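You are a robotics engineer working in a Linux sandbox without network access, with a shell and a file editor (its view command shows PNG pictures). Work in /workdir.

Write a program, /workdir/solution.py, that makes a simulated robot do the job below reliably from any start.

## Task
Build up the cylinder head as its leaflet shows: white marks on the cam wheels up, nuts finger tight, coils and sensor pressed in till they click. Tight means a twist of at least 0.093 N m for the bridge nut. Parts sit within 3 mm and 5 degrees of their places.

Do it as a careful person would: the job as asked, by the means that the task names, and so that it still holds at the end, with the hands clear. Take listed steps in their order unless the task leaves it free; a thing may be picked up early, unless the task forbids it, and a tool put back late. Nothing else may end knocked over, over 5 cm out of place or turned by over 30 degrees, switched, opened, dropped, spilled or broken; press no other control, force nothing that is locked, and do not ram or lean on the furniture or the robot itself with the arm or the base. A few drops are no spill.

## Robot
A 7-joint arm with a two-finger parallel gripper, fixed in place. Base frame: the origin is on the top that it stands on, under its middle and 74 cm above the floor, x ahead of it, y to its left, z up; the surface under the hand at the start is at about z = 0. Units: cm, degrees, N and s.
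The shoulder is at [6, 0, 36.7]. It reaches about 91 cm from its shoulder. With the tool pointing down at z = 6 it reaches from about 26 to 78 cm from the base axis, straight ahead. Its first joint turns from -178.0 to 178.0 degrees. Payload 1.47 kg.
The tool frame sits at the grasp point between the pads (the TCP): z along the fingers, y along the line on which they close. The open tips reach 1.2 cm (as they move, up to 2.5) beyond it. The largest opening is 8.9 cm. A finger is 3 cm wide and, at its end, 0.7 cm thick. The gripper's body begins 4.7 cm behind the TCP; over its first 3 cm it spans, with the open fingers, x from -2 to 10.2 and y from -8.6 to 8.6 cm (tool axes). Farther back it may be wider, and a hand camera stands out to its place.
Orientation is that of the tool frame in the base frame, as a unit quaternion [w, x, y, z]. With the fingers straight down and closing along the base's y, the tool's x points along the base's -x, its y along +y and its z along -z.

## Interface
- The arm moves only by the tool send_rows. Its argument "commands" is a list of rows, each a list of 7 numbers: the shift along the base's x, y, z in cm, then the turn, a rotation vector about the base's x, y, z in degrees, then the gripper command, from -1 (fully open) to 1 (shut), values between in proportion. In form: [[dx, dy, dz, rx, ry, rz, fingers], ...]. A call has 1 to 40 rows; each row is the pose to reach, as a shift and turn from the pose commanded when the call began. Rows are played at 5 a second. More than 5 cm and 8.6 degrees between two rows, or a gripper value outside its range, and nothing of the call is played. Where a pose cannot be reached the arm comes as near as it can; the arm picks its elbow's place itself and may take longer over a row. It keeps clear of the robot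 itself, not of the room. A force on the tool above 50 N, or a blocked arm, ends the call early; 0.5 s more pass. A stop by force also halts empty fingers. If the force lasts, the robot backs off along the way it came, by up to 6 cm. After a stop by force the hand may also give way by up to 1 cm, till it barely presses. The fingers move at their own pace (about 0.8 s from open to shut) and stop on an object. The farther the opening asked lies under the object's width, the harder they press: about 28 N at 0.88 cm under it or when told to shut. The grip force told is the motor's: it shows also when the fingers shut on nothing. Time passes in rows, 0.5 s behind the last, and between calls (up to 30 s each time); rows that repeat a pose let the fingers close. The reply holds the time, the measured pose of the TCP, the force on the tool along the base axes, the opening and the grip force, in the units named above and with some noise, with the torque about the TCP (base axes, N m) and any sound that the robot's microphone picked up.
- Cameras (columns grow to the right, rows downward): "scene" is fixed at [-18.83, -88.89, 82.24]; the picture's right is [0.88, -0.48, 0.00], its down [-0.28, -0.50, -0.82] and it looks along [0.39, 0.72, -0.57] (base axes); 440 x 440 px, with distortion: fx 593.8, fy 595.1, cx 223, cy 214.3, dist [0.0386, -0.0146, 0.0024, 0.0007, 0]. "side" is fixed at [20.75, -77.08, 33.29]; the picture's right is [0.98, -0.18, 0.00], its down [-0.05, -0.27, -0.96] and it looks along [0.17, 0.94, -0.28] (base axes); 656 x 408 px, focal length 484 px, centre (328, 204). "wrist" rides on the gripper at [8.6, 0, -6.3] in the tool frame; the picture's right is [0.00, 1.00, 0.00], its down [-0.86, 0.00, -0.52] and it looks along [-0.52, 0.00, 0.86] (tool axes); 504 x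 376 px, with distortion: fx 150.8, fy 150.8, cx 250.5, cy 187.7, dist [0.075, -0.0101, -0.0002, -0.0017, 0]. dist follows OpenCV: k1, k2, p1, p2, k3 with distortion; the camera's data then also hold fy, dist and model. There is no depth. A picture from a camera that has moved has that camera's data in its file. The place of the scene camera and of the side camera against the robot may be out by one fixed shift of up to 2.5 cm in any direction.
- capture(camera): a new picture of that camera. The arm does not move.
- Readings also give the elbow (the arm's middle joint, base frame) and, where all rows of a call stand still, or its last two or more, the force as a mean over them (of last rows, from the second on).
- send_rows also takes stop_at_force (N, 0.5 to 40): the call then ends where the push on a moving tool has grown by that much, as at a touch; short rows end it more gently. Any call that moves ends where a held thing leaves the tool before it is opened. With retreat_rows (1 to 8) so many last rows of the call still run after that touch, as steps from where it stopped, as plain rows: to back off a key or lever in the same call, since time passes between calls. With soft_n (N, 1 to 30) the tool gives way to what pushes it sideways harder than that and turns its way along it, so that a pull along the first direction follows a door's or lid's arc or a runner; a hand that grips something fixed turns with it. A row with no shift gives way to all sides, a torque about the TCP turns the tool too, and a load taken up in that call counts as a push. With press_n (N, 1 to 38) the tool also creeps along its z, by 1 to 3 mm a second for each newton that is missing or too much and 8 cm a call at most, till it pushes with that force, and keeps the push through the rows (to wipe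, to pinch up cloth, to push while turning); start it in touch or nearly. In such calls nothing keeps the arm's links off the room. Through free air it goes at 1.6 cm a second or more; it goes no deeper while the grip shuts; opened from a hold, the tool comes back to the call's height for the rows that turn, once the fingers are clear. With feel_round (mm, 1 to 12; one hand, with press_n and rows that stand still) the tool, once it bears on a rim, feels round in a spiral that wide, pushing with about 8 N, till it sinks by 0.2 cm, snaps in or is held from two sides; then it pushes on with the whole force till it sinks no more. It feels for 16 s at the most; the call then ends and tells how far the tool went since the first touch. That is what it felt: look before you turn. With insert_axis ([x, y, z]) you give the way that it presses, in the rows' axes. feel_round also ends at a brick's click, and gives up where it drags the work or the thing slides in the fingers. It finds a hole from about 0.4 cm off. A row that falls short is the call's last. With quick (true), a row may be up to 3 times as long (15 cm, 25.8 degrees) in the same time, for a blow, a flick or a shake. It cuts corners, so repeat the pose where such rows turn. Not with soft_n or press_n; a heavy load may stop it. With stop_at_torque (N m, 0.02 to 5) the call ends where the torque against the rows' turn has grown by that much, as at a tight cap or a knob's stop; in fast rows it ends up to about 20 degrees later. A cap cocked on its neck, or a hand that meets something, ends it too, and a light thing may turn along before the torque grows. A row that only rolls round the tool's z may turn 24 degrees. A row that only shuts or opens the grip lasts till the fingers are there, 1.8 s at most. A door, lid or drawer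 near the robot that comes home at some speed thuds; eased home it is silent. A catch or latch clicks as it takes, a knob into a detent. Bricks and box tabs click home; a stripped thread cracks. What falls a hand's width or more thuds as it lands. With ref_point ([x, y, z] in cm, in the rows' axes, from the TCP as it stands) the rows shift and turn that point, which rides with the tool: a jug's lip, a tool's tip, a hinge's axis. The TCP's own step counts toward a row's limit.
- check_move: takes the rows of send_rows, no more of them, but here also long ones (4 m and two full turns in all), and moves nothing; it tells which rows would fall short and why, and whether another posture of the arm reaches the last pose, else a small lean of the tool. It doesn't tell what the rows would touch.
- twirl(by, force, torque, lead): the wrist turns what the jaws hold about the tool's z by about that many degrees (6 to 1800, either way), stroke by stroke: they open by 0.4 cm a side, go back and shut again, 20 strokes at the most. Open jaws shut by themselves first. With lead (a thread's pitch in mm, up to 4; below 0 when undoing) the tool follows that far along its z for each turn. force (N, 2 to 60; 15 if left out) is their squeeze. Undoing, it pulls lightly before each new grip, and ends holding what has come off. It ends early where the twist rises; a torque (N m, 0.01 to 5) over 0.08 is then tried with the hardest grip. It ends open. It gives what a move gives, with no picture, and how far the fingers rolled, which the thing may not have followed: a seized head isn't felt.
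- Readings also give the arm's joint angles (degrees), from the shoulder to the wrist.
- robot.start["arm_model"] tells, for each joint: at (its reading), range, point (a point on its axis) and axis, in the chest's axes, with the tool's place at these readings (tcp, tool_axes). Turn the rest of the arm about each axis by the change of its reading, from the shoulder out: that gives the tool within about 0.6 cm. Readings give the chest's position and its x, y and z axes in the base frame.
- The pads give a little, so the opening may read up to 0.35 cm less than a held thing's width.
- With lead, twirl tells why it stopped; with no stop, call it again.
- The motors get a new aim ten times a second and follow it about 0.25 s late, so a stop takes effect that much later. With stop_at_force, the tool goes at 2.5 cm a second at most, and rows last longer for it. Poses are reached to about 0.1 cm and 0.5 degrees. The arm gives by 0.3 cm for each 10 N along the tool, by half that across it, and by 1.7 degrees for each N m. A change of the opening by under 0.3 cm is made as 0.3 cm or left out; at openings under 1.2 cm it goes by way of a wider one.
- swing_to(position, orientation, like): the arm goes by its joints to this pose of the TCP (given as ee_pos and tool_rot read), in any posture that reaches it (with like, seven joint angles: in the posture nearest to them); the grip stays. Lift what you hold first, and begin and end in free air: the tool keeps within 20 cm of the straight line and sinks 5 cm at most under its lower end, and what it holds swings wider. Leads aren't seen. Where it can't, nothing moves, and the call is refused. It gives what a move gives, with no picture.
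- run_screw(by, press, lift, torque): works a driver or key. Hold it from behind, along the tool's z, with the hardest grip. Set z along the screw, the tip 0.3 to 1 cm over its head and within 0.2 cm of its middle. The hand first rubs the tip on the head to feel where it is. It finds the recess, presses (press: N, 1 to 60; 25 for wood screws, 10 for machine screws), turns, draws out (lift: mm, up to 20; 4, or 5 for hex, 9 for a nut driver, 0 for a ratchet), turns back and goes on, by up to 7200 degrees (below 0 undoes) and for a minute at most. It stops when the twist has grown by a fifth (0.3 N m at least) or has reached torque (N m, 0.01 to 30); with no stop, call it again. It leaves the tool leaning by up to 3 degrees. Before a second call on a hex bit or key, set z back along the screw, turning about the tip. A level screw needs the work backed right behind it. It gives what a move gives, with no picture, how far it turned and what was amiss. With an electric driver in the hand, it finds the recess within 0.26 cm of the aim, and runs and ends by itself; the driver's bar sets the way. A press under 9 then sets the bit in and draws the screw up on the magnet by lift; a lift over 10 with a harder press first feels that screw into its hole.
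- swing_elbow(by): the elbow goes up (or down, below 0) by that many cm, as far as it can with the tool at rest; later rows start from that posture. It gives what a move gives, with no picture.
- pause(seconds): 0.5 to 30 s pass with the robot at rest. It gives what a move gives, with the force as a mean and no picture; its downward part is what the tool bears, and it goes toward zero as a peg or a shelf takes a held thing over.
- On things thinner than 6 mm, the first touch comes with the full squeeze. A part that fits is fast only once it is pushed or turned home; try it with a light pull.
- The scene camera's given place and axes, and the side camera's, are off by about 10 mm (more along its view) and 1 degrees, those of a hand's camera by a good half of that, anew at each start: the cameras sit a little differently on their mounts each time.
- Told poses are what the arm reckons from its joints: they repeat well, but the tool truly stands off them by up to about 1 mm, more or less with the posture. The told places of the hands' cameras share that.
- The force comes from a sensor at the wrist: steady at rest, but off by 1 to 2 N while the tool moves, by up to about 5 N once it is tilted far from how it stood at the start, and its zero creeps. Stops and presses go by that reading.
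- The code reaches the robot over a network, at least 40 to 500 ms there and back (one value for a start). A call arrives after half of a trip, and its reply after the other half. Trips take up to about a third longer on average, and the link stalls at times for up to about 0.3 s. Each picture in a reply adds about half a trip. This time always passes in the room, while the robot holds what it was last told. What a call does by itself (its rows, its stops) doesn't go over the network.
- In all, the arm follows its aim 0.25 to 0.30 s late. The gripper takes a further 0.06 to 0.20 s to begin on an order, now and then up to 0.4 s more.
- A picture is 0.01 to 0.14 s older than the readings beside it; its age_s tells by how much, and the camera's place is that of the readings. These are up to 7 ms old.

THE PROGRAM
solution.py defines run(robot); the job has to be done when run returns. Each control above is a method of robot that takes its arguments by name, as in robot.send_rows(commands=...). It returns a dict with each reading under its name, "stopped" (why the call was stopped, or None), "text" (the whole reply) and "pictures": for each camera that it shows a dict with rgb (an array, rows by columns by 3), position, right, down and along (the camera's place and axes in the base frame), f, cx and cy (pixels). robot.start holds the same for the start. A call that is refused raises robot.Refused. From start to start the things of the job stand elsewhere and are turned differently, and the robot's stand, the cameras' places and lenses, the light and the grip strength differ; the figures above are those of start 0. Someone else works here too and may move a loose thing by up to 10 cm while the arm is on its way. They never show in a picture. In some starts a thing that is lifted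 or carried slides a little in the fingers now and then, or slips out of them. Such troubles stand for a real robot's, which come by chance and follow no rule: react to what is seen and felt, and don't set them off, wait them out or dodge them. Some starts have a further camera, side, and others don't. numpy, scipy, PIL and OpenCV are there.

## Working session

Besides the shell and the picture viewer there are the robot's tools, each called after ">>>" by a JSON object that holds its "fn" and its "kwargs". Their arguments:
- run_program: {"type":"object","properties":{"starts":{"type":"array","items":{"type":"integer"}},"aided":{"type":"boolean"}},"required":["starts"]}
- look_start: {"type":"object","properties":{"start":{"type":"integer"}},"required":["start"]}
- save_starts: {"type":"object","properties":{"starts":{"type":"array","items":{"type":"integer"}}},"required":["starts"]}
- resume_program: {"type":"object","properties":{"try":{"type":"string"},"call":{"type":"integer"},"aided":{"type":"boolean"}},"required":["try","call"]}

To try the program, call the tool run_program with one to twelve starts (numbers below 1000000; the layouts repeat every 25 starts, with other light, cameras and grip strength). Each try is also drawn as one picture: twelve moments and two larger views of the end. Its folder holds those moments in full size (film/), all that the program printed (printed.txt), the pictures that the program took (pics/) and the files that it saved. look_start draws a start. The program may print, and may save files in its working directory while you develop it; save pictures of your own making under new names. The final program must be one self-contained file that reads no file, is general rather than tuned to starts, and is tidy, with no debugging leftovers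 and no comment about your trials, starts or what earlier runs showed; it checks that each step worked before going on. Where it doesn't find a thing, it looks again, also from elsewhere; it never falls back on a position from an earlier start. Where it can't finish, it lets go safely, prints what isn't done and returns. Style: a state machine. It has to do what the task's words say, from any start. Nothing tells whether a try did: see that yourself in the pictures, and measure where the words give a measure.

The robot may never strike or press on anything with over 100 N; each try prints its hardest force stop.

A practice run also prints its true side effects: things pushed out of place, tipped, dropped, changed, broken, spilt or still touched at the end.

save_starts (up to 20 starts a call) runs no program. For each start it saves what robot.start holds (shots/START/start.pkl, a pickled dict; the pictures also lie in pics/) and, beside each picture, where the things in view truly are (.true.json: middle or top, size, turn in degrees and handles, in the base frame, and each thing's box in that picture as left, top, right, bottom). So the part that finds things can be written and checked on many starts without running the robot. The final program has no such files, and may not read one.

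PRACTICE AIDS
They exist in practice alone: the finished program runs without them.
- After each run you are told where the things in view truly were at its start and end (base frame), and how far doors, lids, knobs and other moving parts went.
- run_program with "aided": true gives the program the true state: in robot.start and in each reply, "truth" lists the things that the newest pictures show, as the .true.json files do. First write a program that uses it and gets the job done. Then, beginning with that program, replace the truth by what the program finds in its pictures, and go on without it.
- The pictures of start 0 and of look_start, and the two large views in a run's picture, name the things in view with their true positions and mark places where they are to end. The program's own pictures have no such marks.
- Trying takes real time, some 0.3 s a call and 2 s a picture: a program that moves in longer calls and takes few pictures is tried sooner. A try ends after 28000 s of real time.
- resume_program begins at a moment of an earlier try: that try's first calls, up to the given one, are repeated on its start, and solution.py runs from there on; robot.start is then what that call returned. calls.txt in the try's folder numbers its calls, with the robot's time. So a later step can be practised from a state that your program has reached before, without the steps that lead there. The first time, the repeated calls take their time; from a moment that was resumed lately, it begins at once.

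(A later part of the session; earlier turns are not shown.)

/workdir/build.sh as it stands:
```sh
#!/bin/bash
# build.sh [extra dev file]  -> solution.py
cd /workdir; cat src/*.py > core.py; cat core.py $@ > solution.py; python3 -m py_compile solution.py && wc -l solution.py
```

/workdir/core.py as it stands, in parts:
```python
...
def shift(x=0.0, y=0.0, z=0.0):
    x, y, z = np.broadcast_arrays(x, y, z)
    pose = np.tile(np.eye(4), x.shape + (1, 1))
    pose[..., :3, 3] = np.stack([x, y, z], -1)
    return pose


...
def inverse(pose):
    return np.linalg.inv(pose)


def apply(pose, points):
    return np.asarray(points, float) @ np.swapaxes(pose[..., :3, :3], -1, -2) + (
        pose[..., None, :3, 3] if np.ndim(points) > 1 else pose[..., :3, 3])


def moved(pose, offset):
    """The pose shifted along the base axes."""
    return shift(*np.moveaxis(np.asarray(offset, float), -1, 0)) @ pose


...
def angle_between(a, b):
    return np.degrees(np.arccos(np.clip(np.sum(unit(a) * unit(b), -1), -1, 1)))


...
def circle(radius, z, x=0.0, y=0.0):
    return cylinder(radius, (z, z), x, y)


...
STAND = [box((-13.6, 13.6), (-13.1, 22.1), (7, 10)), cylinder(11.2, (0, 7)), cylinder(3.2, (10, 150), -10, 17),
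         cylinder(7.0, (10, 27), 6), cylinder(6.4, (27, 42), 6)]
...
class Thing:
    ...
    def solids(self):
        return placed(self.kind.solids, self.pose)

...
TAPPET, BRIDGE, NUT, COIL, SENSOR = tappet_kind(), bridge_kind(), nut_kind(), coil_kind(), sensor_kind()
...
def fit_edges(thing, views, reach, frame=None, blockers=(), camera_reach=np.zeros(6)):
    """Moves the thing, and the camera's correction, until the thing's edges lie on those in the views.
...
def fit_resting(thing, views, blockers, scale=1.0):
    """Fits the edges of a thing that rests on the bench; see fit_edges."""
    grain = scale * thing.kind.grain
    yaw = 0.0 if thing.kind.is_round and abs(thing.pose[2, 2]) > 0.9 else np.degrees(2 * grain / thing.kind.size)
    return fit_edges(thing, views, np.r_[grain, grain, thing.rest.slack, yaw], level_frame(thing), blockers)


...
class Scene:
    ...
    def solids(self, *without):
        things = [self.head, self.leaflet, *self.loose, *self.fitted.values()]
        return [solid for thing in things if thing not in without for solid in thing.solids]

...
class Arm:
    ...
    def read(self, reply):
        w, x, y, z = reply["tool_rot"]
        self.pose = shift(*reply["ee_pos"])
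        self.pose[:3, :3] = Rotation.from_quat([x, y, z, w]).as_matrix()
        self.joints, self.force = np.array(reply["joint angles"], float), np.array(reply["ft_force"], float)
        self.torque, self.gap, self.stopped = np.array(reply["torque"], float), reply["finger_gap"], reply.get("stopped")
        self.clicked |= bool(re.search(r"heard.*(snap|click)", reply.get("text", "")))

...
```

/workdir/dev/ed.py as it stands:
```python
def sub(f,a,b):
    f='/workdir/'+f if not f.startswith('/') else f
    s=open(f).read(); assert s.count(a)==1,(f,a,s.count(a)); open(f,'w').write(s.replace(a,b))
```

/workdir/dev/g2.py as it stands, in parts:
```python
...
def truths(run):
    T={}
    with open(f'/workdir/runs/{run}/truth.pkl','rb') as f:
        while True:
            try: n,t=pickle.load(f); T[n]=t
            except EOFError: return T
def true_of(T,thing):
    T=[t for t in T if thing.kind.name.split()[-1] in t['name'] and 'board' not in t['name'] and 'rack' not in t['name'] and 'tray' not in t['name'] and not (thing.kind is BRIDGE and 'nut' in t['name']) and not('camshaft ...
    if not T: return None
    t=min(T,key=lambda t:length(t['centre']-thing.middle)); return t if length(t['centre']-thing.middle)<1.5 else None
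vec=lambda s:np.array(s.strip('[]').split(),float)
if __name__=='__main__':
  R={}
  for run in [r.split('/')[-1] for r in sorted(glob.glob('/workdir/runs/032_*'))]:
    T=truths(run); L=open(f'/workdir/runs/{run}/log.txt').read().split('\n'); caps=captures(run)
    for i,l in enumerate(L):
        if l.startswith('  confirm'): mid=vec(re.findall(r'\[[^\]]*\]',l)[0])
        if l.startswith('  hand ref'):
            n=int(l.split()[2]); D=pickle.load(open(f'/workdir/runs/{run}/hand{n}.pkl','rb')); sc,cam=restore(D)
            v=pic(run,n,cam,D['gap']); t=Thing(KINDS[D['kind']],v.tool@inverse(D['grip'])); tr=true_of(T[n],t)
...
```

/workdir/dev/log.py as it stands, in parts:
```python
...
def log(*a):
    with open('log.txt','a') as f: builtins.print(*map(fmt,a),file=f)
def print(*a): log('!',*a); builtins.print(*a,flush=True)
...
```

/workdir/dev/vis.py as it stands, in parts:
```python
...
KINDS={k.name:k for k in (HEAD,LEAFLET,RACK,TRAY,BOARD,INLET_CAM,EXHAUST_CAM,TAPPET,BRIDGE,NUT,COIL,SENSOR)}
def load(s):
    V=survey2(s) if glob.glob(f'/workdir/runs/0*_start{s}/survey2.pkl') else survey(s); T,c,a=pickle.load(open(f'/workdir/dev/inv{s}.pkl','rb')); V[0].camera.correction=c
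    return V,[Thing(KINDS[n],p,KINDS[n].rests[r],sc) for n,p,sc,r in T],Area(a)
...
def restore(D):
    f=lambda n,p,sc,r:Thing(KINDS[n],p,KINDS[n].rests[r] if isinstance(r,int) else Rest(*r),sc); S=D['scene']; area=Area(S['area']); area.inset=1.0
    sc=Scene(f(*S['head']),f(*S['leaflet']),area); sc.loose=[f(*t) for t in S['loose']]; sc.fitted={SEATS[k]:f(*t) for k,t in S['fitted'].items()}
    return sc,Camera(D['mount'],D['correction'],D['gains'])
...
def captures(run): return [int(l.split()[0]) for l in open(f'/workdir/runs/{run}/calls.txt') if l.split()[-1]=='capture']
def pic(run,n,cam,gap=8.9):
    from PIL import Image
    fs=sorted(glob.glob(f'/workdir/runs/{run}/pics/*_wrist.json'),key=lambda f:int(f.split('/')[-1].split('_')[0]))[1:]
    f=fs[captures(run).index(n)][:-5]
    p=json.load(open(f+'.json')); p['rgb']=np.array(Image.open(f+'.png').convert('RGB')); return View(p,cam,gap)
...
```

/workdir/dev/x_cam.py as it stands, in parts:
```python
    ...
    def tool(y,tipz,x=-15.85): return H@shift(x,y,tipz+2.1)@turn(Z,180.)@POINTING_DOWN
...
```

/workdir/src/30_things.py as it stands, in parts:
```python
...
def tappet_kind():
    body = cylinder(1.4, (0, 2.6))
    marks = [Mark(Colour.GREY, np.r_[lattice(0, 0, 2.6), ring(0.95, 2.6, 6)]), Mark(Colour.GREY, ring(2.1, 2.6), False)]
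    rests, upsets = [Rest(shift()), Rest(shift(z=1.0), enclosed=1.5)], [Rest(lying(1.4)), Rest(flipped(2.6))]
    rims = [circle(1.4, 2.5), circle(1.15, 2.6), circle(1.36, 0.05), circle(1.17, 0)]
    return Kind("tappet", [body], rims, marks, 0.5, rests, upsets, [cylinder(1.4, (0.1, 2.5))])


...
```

```bash
cd /workdir/dev; export OMP_NUM_THREADS=1; cat > g7.py <<'E'
from vis import *
for s in range(25):
    T,c,a=pickle.load(open(f'/workdir/dev/inv{s}.pkl','rb'))
    print(s,' | '.join(f"{n[:3]} r{r} z{apply(p,KINDS[n].middle)[2]:.2f} t{angle_between(p[:3,2],Z):.1f}" for n,p,sc,r in T if n in('coil','sensor')))
E
python3 g7.py; grep -h -A3 "plan 1[678]" ../runs/032*/log.txt | grep -E "plan|confirm" | cut -c1-90
```

```text
0 sen r0 z1.09 t91.0 | coi r0 z1.17 t86.7 | coi r1 z6.80 t0.0
1 sen r1 z1.22 t91.1 | coi r2 z6.89 t0.2 | coi r2 z6.94 t0.4
2 sen r1 z2.66 t93.3 | coi r0 z1.18 t86.7 | coi r0 z1.19 t86.0
3 sen r0 z1.19 t88.2 | coi r0 z1.43 t88.4 | coi r0 z1.26 t86.5
4 sen r0 z1.26 t88.3 | coi r0 z1.08 t87.4 | coi r1 z6.80 t0.0
5 sen r0 z1.23 t90.1 | coi r0 z1.37 t87.4 | coi r0 z1.35 t86.8
6 sen r0 z1.25 t88.6 | coi r0 z1.26 t87.1 | coi r0 z1.14 t85.6
7 sen r1 z1.31 t90.5 | coi r0 z1.20 t87.5 | coi r0 z1.28 t88.3
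8 sen r0 z1.24 t90.5 | coi r1 z6.80 t0.0 | coi r1 z6.80 t0.0
9 sen r1 z1.45 t86.0 | coi r0 z1.30 t86.9 | coi r0 z1.23 t86.0
10 sen r0 z1.38 t92.8 | coi r0 z1.16 t90.7 | coi r0 z1.29 t87.2
11 sen r0 z0.64 t90.1 | coi r0 z0.18 t87.4 | coi r2 z6.43 t0.5
12 sen r0 z1.20 t86.0 | coi r0 z1.79 t94.8 | coi r0 z1.29 t87.4
13 sen r1 z2.20 t89.8 | coi r0 z1.14 t86.1 | coi r0 z1.20 t87.3
14 sen r1 z1.31 t89.8 | coi r0 z1.32 t87.3 | coi r2 z7.85 t0.6
15 sen r0 z1.23 t90.0 | coi r0 z1.19 t86.1 | coi r0 z1.28 t87.1
16 sen r0 z1.25 t89.9 | coi r0 z1.34 t87.1 | coi r0 z1.31 t88.5
17 sen r0 z1.28 t88.8 | coi r0 z1.15 t88.9 | coi r0 z1.26 t87.6
18 sen r0 z1.25 t89.0 | coi r0 z1.25 t88.0 | coi r0 z1.33 t86.2
19 sen r0 z1.22 t89.7 | coi r0 z1.19 t85.8 | coi r0 z1.21 t87.1
20 sen r0 z1.21 t90.8 | coi r0 z1.22 t87.8 | coi r0 z0.95 t83.2
21 sen r0 z1.20 t92.7 | coi r0 z1.28 t87.1 | coi r0 z1.27 t86.9
22 sen r0 z1.14 t89.5 | coi r0 z1.27 t87.4 | coi r0 z1.20 t87.1
23 sen r1 z1.75 t94.0 | coi r0 z1.29 t86.7 | coi r0 z1.34 t87.5
24 sen r0 z1.32 t88.7 | coi r0 z1.40 t87.0 | coi r0 z1.38 t86.7
  plan 16 coil [51.9 -20.8 7.09]  1.47 w 3.00 lean 0 0
  confirm 0.71 0.43 [52.1 -20.7 6.64] [0.14 0.12 -0.45] 
  confirm 0.65 0.53 [52.0 -20.7 6.84] [-0.05 -0.02 0.20] 
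  plan 17 coil [40.0 5.57 1.35]  3.18 w 3.00 lean 27 60
  confirm 0.70 1.00 [39.9 5.52 1.02] [-0.04 -0.06 -0.33] 
  confirm 0.64 0.97 [40.0 5.50 1.17] [0.05 -0.02 0.15] 
  plan 18 sensor [37.4 -32.7 1.27] STAGE t90 h0.0 5.00 w 5.50 lean 0 0
  confirm 0.61 0.91 [37.3 -32.7 1.15] [-0.11 0.02 -0.12] 
  confirm 0.62 0.92 [37.3 -32.7 1.35] [0.03 0.03 0.20] 
  plan 18 sensor [1.94 -38.3 1.30]  3.50 w 2.60 lean 15 75
  confirm 0.60 0.78 [2.50 -38.2 1.10] [0.56 0.02 -0.20] 
  confirm 0.59 0.86 [2.49 -38.2 1.26] [-0.01 0.01 0.17] 
  plan 16 coil [17.24 -18.58 1.91]  3.17 w 3.00 lean 35 60
  confirm 0.69 0.88 [17.57 -18.21 1.41] [0.34 0.38 -0.50] 
  confirm 0.67 0.51 [17.09 -18.67 2.02] [-0.48 -0.46 0.61] 
  plan 17 coil [41.5 21.6 1.38] STAGE t87 h0.0 4.55 w 2.00 lean 3 3
  confirm 0.56 1.00 [41.7 21.6 0.69] [0.18 0.08 -0.69] 
  confirm 0.51 0.83 [41.6 21.6 1.21] [-0.14 0.01 0.52] 
  plan 17 coil [6.88 43.6 1.34]  3.05 w 3.00 lean 27 60
  confirm 0.63 0.82 [6.76 43.4 0.96] [-0.12 -0.20 -0.38] 
  confirm 0.57 0.32 [6.78 43.8 1.37] [0.02 0.41 0.41] 
  plan 17 coil [6.78 43.7 1.42]  3.06 w 3.00 lean 27 60
  confirm 0.62 0.88 [6.73 43.6 1.22] [-0.05 -0.12 -0.20] 
  confirm 0.58 0.60 [6.76 43.7 1.40] [0.04 0.13 0.18] 
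  plan 18 sensor [47.8 0.59 1.34] STAGE t90 h0.0 4.98 w 1.60 lean 0 0
  confirm 0.44 0.93 [47.8 0.69 1.10] [-0.02 0.10 -0.24] 
  confirm 0.48 0.84 [47.8 0.60 1.38] [0.04 -0.09 0.28] 
  plan 18 sensor [1.94 43.6 1.30]  3.48 w 2.60 lean 15 75
  confirm 0.43 0.98 [1.94 43.6 1.23] [0.00 -0.03 -0.07] 
  confirm 0.56 1.00 [2.32 43.6 1.22] [0.38 0.00 -0.02] 
  plan 16 coil [40.7 -21.3 1.30]  3.97 w 3.00 lean 12 75
  confirm 0.46 0.99 [40.6 -21.1 1.19] [-0.05 0.15 -0.10] 
  confirm 0.45 0.99 [40.6 -21.3 1.19] [0.03 -0.15 -0.00] 
  plan 17 coil [54.7 -38.7 1.37] STAGE t87 h0.0 4.58 w 2.00 lean 3 3
  confirm 0.46 0.86 [54.5 -38.5 0.68] [-0.18 0.17 -0.69] 
  confirm 0.35 0.93 [54.7 -38.5 1.24] [0.16 0.03 0.56] 
  plan 17 coil [6.88 -44.2 1.34]  3.08 w 3.00 lean 57 30
  confirm 0.47 1.00 [7.11 -44.2 1.24] [0.23 0.02 -0.10] 
  confirm 0.38 1.00 [7.03 -44.2 1.06] [-0.08 -0.06 -0.19] 
  plan 18 sensor [27.7 -34.7 2.22] STAGE t90 h0.0 4.69 w 2.60 lean 0 0
  confirm 0.59 0.41 [27.6 -34.4 1.54] [-0.17 0.21 -0.68] 
  confirm 0.55 0.94 [27.6 -34.5 2.11] [0.05 -0.07 0.57] 
  plan 18 sensor [1.94 -44.2 1.30]  3.19 w 2.60 lean 45 45
  confirm 0.42 0.97 [2.06 -44.4 1.18] [0.13 -0.22 -0.12] 
  confirm 0.45 0.99 [1.97 -44.3 0.84] [-0.10 0.14 -0.35] 
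  plan 16 coil [42.5 4.12 7.75]  0.41 w 3.00 lean 0 0
  confirm 0.74 0.63 [42.5 4.09 7.71] [0.00 -0.03 -0.04] 
  confirm 0.74 0.64 [42.5 4.07 7.80] [0.01 -0.03 0.09] 
  plan 17 coil [43.2 -23.5 1.14]  3.20 w 3.00 lean 27 60
  confirm 0.72 1.00 [43.3 -23.4 0.90] [0.06 0.11 -0.24] 
  confirm 0.62 1.00 [43.2 -23.5 1.24] [-0.12 -0.14 0.34] 
  plan 18 sensor [30.1 11.86 1.29] STAGE t90 h0.0 5.24 w 2.60 lean 1 0
  confirm 0.56 0.98 [30.1 11.85 1.11] [0.03 -0.00 -0.19] 
  confirm 0.56 0.95 [30.1 11.82 1.30] [-0.02 -0.04 0.20] 
  plan 18 sensor [1.94 45.5 1.30]  3.74 w 2.60 lean 15 75
  confirm 0.49 0.61 [1.88 45.7 1.31] [-0.06 0.22 0.01] 
  confirm 0.42 0.76 [1.90 45.6 1.37] [0.03 -0.08 0.06] 
  plan 16 coil [36.0 -8.69 1.30]  3.21 w 3.00 lean 28 60
  confirm 0.73 1.00 [35.9 -8.61 1.00] [-0.09 0.08 -0.30] 
  confirm 0.68 1.00 [35.9 -8.71 1.25] [-0.00 -0.10 0.25] 
  plan 17 coil [20.9 -5.90 1.26] STAGE t87 h0.0 4.56 w 2.00 lean 3 3
  confirm 0.44 0.87 [20.8 -5.27 0.98] [-0.10 0.63 -0.28] 
  confirm 0.36 0.91 [20.9 -5.45 1.43] [0.08 -0.18 0.44] 
  plan 17 coil [6.88 44.2 1.34]  3.06 w 3.00 lean 27 60
  confirm 0.64 0.76 [7.63 44.5 0.79] [0.75 0.30 -0.55] 
  confirm 0.48 1.00 [7.59 44.5 1.07] [-0.04 -0.01 0.28] 
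  plan 18 sensor [42.7 -8.93 1.27]  3.47 w 2.60 lean 14 75
  confirm 0.65 0.98 [42.8 -8.80 1.11] [0.10 0.13 -0.16] 
  confirm 0.64 1.00 [42.8 -8.92 1.17] [-0.05 -0.11 0.06] 
  plan 16 coil [46.9 -38.9 1.37]  3.49 w 3.00 lean 13 75
  confirm 0.56 0.87 [46.7 -38.6 0.83] [-0.22 0.26 -0.54] 
  confirm 0.56 0.63 [47.0 -38.9 1.42] [0.32 -0.30 0.59] 
  plan 17 coil [41.2 -9.77 1.34]  3.71 w 3.00 lean 12 75
  confirm 0.50 1.00 [41.3 -9.70 1.16] [0.06 0.08 -0.19] 
  confirm 0.54 0.96 [41.2 -9.72 1.15] [-0.02 -0.02 -0.01] 
  plan 18 sensor [49.9 -24.4 1.31]  4.87 w 1.60 lean 17 75
  confirm 0.68 0.97 [50.0 -24.5 1.11] [0.09 -0.05 -0.19] 
  confirm 0.37 0.33 [50.0 -24.5 0.96] [-0.00 -0.00 -0.15] 
  plan 18 sensor [58.8 -26.4 1.33]  4.51 w 1.60 lean 15 75
  confirm 0.65 0.98 [58.8 -26.4 1.29] [-0.03 0.05 -0.04] 
  confirm 0.60 1.00 [58.8 -26.4 1.29] [0.02 -0.02 0.00] 
  plan 16 coil [58.3 -17.71 1.41]  4.12 w 3.00 lean 31 60
  confirm 0.69 1.00 [58.3 -17.66 0.94] [0.01 0.05 -0.47] 
  confirm 0.69 1.00 [58.2 -17.67 1.15] [-0.07 -0.01 0.21] 
  plan 16 coil [58.3 -17.74 1.42]  3.84 w 3.00 lean 44 45
  confirm 0.70 1.00 [58.2 -17.72 1.28] [-0.13 0.03 -0.14] 
  confirm 0.71 0.96 [58.3 -17.68 1.13] [0.05 0.04 -0.14] 
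  plan 17 coil [51.6 -21.4 1.30] STAGE t87 h0.0 4.55 w 2.00 lean 3 3
  confirm 0.71 0.97 [51.7 -21.5 0.82] [0.02 -0.09 -0.48] 
  confirm 0.68 0.83 [51.7 -21.6 1.16] [0.01 -0.03 0.34] 
  plan 17 coil [11.83 44.2 1.34]  3.05 w 3.00 lean 27 60
  confirm 0.73 0.99 [12.20 44.7 1.05] [0.38 0.54 -0.29] 
  confirm 0.69 1.00 [12.17 44.7 1.19] [-0.04 0.02 0.15] 
  plan 18 sensor [36.1 -7.82 1.22]  4.03 w 2.60 lean 16 75
  confirm 0.71 0.97 [36.1 -7.84 1.19] [0.01 -0.02 -0.03] 
  confirm 0.70 0.99 [36.1 -7.80 1.43] [-0.03 0.04 0.23] 
```

```bash
cd /workdir/dev; export OMP_NUM_THREADS=1; cat > g8.py <<'E'
from g2 import *
import os
def cases(kinds):
  for run in [r.split('/')[-1] for r in sorted(glob.glob('/workdir/runs/032_*'))]:
    T=truths(run); L=open(f'/workdir/runs/{run}/log.txt').read().split('\n'); caps=captures(run)
    for i,l in enumerate(L):
        if l.startswith('  plan'): mid=vec(re.findall(r'\[[^\]]*\]',l)[0])
        if l.startswith('  hand ref'):
            n=int(l.split()[2]); D=pickle.load(open(f'/workdir/runs/{run}/hand{n}.pkl','rb'))
            if D['kind'] not in kinds: continue
            sc,cam=restore(D); k=caps.index(n)
            V=[pic(run,caps[k-2],cam,D['width']+1.8),pic(run,caps[k-1],cam,D['width']+1.8),pic(run,n,cam,D['gap'])]
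            t=Thing(KINDS[D['kind']],V[-1].tool@inverse(D['grip'])); tr=true_of(T[n],t); tr0=true_of(T[caps[k-1]],t)
            if tr and tr0 and tr['tilt']<3: yield run,n,V,t,mid,np.array(tr0['centre']),np.array(tr['centre']),STAND+sc.solids()
if __name__=='__main__':
  C=list(cases(['tappet']))
  for name,rims in {'old':[circle(1.4,2.5),circle(1.15,2.6)],'1.4':[circle(1.4,2.6),circle(1.15,2.6)],'1.36':[circle(1.36,2.6),circle(1.15,2.6)],'1.32':[circle(1.32,2.6),circle(1.15,2.6)],'1.36/1.12':[circle(1.36,2.6),circle(1.12,2.6)],'1.36/1.18':[circle(1.36,2.6),circle(1.18,2.6)]}.items():
    K=replace(TAPPET,outlines=rims+TAPPET.outlines[2:]); R=[]
    for run,n,V,t,mid,c0,c,B in C:
        Y_=V[-1].tool[:3,1]; F=np.array([np.cross(Y_,Z),Y_,Z]).T; r=[]
        for vs,reach,cc in (([V[0]],[.5,.5,0],c0),([V[1]],[.3,.3,0],c0),([V[2]],[.3,.3,0],c),([V[2]],[.3,.3,.3],c)):
            u=Thing(K,shift(*(c0-K.middle))); s=fit_edges(u,vs,reach+[0,0,0],None,B) or 0; r.append([*((cc-u.middle)@F),s])
        R.append(r)
    R=np.array(R); print(name); print(np.c_[np.median(R,0),R.std(0),np.abs(R).max(0)[:,:3],R.min(0)[:,3]])
E
time python3 g8.py
```

```text
old
[[ 0.04  0.03  0.    0.91  0.07  0.05  0.    0.11  0.21  0.12  0.    0.59]
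 [-0.1  -0.01  0.    0.9   0.08  0.04  0.    0.07  0.29  0.11  0.    0.59]
 [-0.17 -0.02  0.    0.81  0.1   0.04  0.01  0.11  0.6   0.16  0.1   0.48]
 [-0.13 -0.02 -0.05  0.77  0.14  0.05  0.08  0.11  0.33  0.17  0.23  0.45]]
1.4
[[ 0.03  0.03  0.    0.9   0.1   0.05  0.    0.14  0.34  0.12  0.    0.47]
 [-0.06 -0.01  0.    0.88  0.08  0.04  0.    0.1   0.27  0.12  0.    0.57]
 [-0.15 -0.02  0.    0.85  0.07  0.05  0.01  0.13  0.35  0.14  0.1   0.53]
 [-0.05 -0.03 -0.08  0.84  0.11  0.04  0.06  0.13  0.28  0.12  0.26  0.53]]
1.36
[[ 0.05  0.03  0.    0.9   0.12  0.07  0.    0.15  0.32  0.28  0.    0.49]
 [-0.07 -0.    0.    0.85  0.08  0.04  0.    0.12  0.25  0.11  0.    0.5 ]
 [-0.15 -0.02  0.    0.81  0.06  0.04  0.01  0.13  0.31  0.1   0.1   0.48]
 [ 0.04 -0.03 -0.16  0.86  0.07  0.04  0.06  0.13  0.21  0.12  0.25  0.52]]
1.32
[[ 0.06  0.03  0.    0.85  0.16  0.09  0.    0.12  0.33  0.29  0.    0.47]
 [-0.08 -0.    0.    0.73  0.08  0.05  0.    0.13  0.22  0.16  0.    0.45]
 [-0.14 -0.02  0.    0.69  0.07  0.04  0.01  0.14  0.28  0.1   0.1   0.33]
 [ 0.17 -0.03 -0.25  0.82  0.08  0.04  0.08  0.13  0.36  0.14  0.42  0.5 ]]
1.36/1.12
[[ 0.04  0.03  0.    0.9   0.1   0.06  0.    0.14  0.27  0.18  0.    0.47]
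 [-0.07 -0.01  0.    0.83  0.09  0.04  0.    0.14  0.24  0.11  0.    0.46]
 [-0.14 -0.03  0.    0.7   0.07  0.04  0.01  0.13  0.29  0.11  0.1   0.42]
 [ 0.13 -0.03 -0.23  0.85  0.09  0.04  0.07  0.13  0.34  0.13  0.43  0.53]]
1.36/1.18
[[ 0.08  0.04  0.    0.83  0.14  0.08  0.    0.12  0.31  0.26  0.    0.53]
 [-0.07 -0.01  0.    0.85  0.09  0.04  0.    0.13  0.26  0.11  0.    0.5 ]
 [-0.14 -0.02  0.    0.83  0.07  0.04  0.01  0.13  0.32  0.11  0.1   0.51]
 [-0.05 -0.03 -0.08  0.83  0.09  0.04  0.06  0.13  0.25  0.11  0.26  0.51]]
real	0m16.102s
user	0m15.585s
sys	0m0.272s
```

```bash
cd /workdir/dev; export OMP_NUM_THREADS=1; sed -i "s/for name,rims in {.*}.items():/for name,rims in eval(sys.argv[1]).items():/" g8.py; python3 g8.py "{f'{a} {za} {b} {zb}':[circle(a,za),circle(b,zb)] for a,za,b,zb in [(1.4,2.66,1.15,2.66),(1.4,2.62,1.16,2.68),(1.4,2.58,1.16,2.68),(1.38,2.7,1.16,2.7),(1.42,2.64,1.17,2.68)]}"
```

```text
1.4 2.66 1.15 2.66
[[ 0.06  0.03  0.    0.9   0.09  0.05  0.    0.14  0.25  0.12  0.    0.47]
 [-0.   -0.01  0.    0.89  0.08  0.04  0.    0.1   0.22  0.12  0.    0.54]
 [-0.06 -0.02  0.    0.85  0.07  0.05  0.01  0.13  0.24  0.11  0.1   0.51]
 [-0.05 -0.02 -0.02  0.84  0.11  0.04  0.06  0.13  0.29  0.12  0.2   0.55]]
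1.4 2.62 1.16 2.68
[[ 0.03  0.03  0.    0.9   0.1   0.05  0.    0.15  0.32  0.12  0.    0.43]
 [-0.02 -0.01  0.    0.88  0.08  0.04  0.    0.08  0.23  0.12  0.    0.65]
 [-0.07 -0.02  0.    0.84  0.08  0.04  0.01  0.13  0.28  0.12  0.1   0.51]
 [-0.08 -0.03 -0.01  0.8   0.12  0.04  0.07  0.12  0.4   0.11  0.2   0.52]]
1.4 2.58 1.16 2.68
[[ 0.02  0.03  0.    0.9   0.1   0.05  0.    0.15  0.35  0.12  0.    0.45]
 [-0.04 -0.01  0.    0.87  0.09  0.04  0.    0.08  0.25  0.11  0.    0.64]
 [-0.09 -0.02  0.    0.75  0.09  0.05  0.01  0.12  0.34  0.14  0.1   0.51]
 [-0.12 -0.02  0.    0.76  0.12  0.04  0.08  0.11  0.39  0.14  0.25  0.51]]
1.38 2.7 1.16 2.7
[[ 0.09  0.03  0.    0.9   0.12  0.06  0.    0.16  0.32  0.24  0.    0.43]
 [ 0.03 -0.01  0.    0.88  0.08  0.04  0.    0.1   0.21  0.12  0.    0.53]
 [-0.02 -0.02  0.    0.85  0.08  0.04  0.01  0.13  0.34  0.12  0.1   0.53]
 [-0.04 -0.02  0.01  0.85  0.08  0.04  0.04  0.13  0.21  0.11  0.12  0.53]]
1.42 2.64 1.17 2.68
[[ 0.03  0.03  0.    0.9   0.09  0.05  0.    0.14  0.32  0.12  0.    0.45]
 [-0.01 -0.01  0.    0.87  0.08  0.04  0.    0.08  0.22  0.12  0.    0.64]
 [-0.06 -0.02  0.    0.81  0.08  0.04  0.01  0.13  0.26  0.11  0.1   0.48]
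 [-0.16 -0.02  0.07  0.81  0.13  0.04  0.07  0.12  0.4   0.12  0.22  0.53]]
```

```bash
cd /workdir/dev; export OMP_NUM_THREADS=1; python3 - <<'E'
from ed import sub
sub('30_things.py','rims = [circle(1.4, 2.5), circle(1.15, 2.6), circle(1.36, 0.05), circle(1.17, 0)]','rims = [circle(1.39, 2.67), circle(1.15, 2.67), circle(1.36, 0.05), circle(1.17, 0)]')
E
cd ..; ./build.sh dev/log.py; cd dev; cat > g9.py <<'E'
from g8 import *
for kinds in (['tappet'],['nut'],['bridge']):
    R=[]
    for run,n,V,t,mid,c0,c,B in cases(kinds):
        K=t.kind; Y_=V[-1].tool[:3,1]; F=np.array([np.cross(Y_,Z),Y_,Z]).T; r=[]
        u=Thing(K,moved(t.pose,mid-t.middle),K.rests[0]); fit_resting(u,V[:1],B,1.2); fit_resting(u,V[:2],B,1.2); P=u.pose; r.append((c0-u.middle)@F)
        frame=V[-1].tool@shift(z=1.5); sway=0.0 if K.size<2.5 else 1.5
        for first,x in ((V,.1),(V,.02),(V[1:],.1),(V[1:],.02),(None,.1),(None,.03)):
            u=Thing(K,P)
            if first: fit_edges(u,first,[.2,.2,0,0,0,0],None,B)
            fit_edges(u,V[-1:],[x,.25,0,sway,0,sway],frame,B); r.append((c-u.middle)@F)
        R.append(r)
    R=np.array(R); print(kinds,len(R)); print(np.c_[np.median(R,0),R.std(0),np.abs(R).max(0)])
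E
python3 g9.py
```

```text
2751 solution.py
['tappet'] 67
[[-0.08  0.    0.    0.08  0.04  0.    0.26  0.11  0.  ]
 [-0.17 -0.02  0.    0.08  0.05  0.02  0.39  0.11  0.1 ]
 [-0.14 -0.01  0.    0.08  0.05  0.01  0.33  0.14  0.09]
 [-0.17 -0.02  0.    0.08  0.05  0.02  0.4   0.11  0.08]
 [-0.14 -0.02  0.    0.07  0.05  0.01  0.33  0.15  0.09]
 [-0.16 -0.02  0.    0.08  0.05  0.02  0.34  0.11  0.1 ]
 [-0.13 -0.01  0.    0.07  0.04  0.01  0.27  0.12  0.08]]
['nut'] 23
[[ 0.02 -0.02  0.02  0.05  0.05  0.    0.12  0.14  0.02]
 [-0.04 -0.03  0.02  0.05  0.04  0.    0.17  0.12  0.02]
 [-0.04 -0.04  0.02  0.06  0.04  0.    0.14  0.11  0.02]
 [-0.04 -0.02  0.02  0.06  0.04  0.    0.17  0.11  0.02]
 [-0.04 -0.03  0.02  0.05  0.04  0.    0.15  0.11  0.02]
 [-0.04 -0.02  0.02  0.06  0.04  0.    0.17  0.11  0.02]
 [-0.03 -0.02  0.02  0.06  0.04  0.    0.14  0.11  0.02]]
['bridge'] 15
[[-0.03 -0.04  0.03  0.04  0.07  0.    0.1   0.14  0.03]
 [-0.06 -0.08  0.03  0.04  0.05  0.01  0.12  0.14  0.03]
 [-0.05 -0.08  0.03  0.04  0.05  0.01  0.12  0.14  0.03]
 [-0.06 -0.08  0.03  0.05  0.05  0.01  0.19  0.14  0.03]
 [-0.06 -0.08  0.03  0.05  0.05  0.01  0.18  0.14  0.03]
 [-0.06 -0.08  0.03  0.04  0.05  0.01  0.12  0.14  0.03]
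 [-0.06 -0.08  0.03  0.04  0.05  0.01  0.11  0.14  0.03]]Traceback (most recent call last):
  File "<stdin>", line 2, in <module>
  File "/workdir/dev/ed.py", line 3, in sub
    s=open(f).read(); assert s.count(a)==1,(f,a,s.count(a)); open(f,'w').write(s.replace(a,b))
      ~~~~^^^
FileNotFoundError: [Errno 2] No such file or directory: '/workdir/30_things.py'
```

```bash
cd /workdir/dev; export OMP_NUM_THREADS=1; python3 - <<'E'
from ed import sub
sub('src/30_things.py','rims = [circle(1.4, 2.5), circle(1.15, 2.6), circle(1.36, 0.05), circle(1.17, 0)]','rims = [circle(1.39, 2.67), circle(1.15, 2.67), circle(1.36, 0.05), circle(1.17, 0)]')
E
cd ..; ./build.sh dev/log.py; cd dev; python3 g9.py | head -8; cat ../src/10_geometry.py | grep -A2 -E "^def |^class " | grep -E '^def|^class|"""' | cut -c1-150
```

```text
2751 solution.py
['tappet'] 67
[[ 0.02  0.    0.    0.08  0.04  0.    0.19  0.11  0.  ]
 [-0.05 -0.02  0.    0.08  0.04  0.01  0.18  0.11  0.08]
 [-0.03 -0.02  0.    0.08  0.04  0.01  0.18  0.11  0.08]
 [-0.05 -0.02  0.    0.07  0.04  0.01  0.19  0.11  0.08]
 [-0.04 -0.02  0.    0.08  0.04  0.01  0.17  0.11  0.09]
 [-0.05 -0.02  0.    0.08  0.04  0.01  0.19  0.11  0.07]
 [-0.03 -0.02  0.    0.09  0.04  0.01  0.19  0.11  0.07]]
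def shift(x=0.0, y=0.0, z=0.0):
def turn(axis, degrees=1.0):
    """A turn about an axis through the origin; the axis's length scales the angle."""
def inverse(pose):
def apply(pose, points):
def moved(pose, offset):
    """The pose shifted along the base axes."""
def circled(pose, point, degrees):
    """The pose turned clockwise, as seen from above, round the upright line through a point."""
def turn_between(start, end):
    """Rotation vector, in degrees about the base axes, that leads from one pose to the other."""
def blend(start, end, shares):
    """Poses on the straight way between two poses."""
def length(vectors):
def unit(vectors):
def wrap(degrees, period=360.0):
def heading(vector):
def angle_between(a, b):
def spread(low, high, step):
    """Evenly spaced values from low to high, at most a step apart."""
def product(*axes):
    """All combinations of the given values, as one flat array for each axis."""
class Solid:
    """A box, or a cylinder round its own z axis, centred on its pose."""
def box(xs, ys, zs):
def cylinder(radius, zs, x=0.0, y=0.0):
def circle(radius, z, x=0.0, y=0.0):
def rod(radius, xs, y=0.0, z=0.0):
def lattice(xs=0.0, ys=0.0, zs=0.0):
def ring(radius, z, count=8):
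def placed(solids, pose):
def hidden(eye, points, solids):
    """Which of the points lie behind a solid, as the eye sees them."""
def balls_of(solids):
def clearance(centres, radii, solids, enough=6.0):
    """For each set of balls (last but one axis), the least gap to the solids; gaps over `enough` are cut off."""
```

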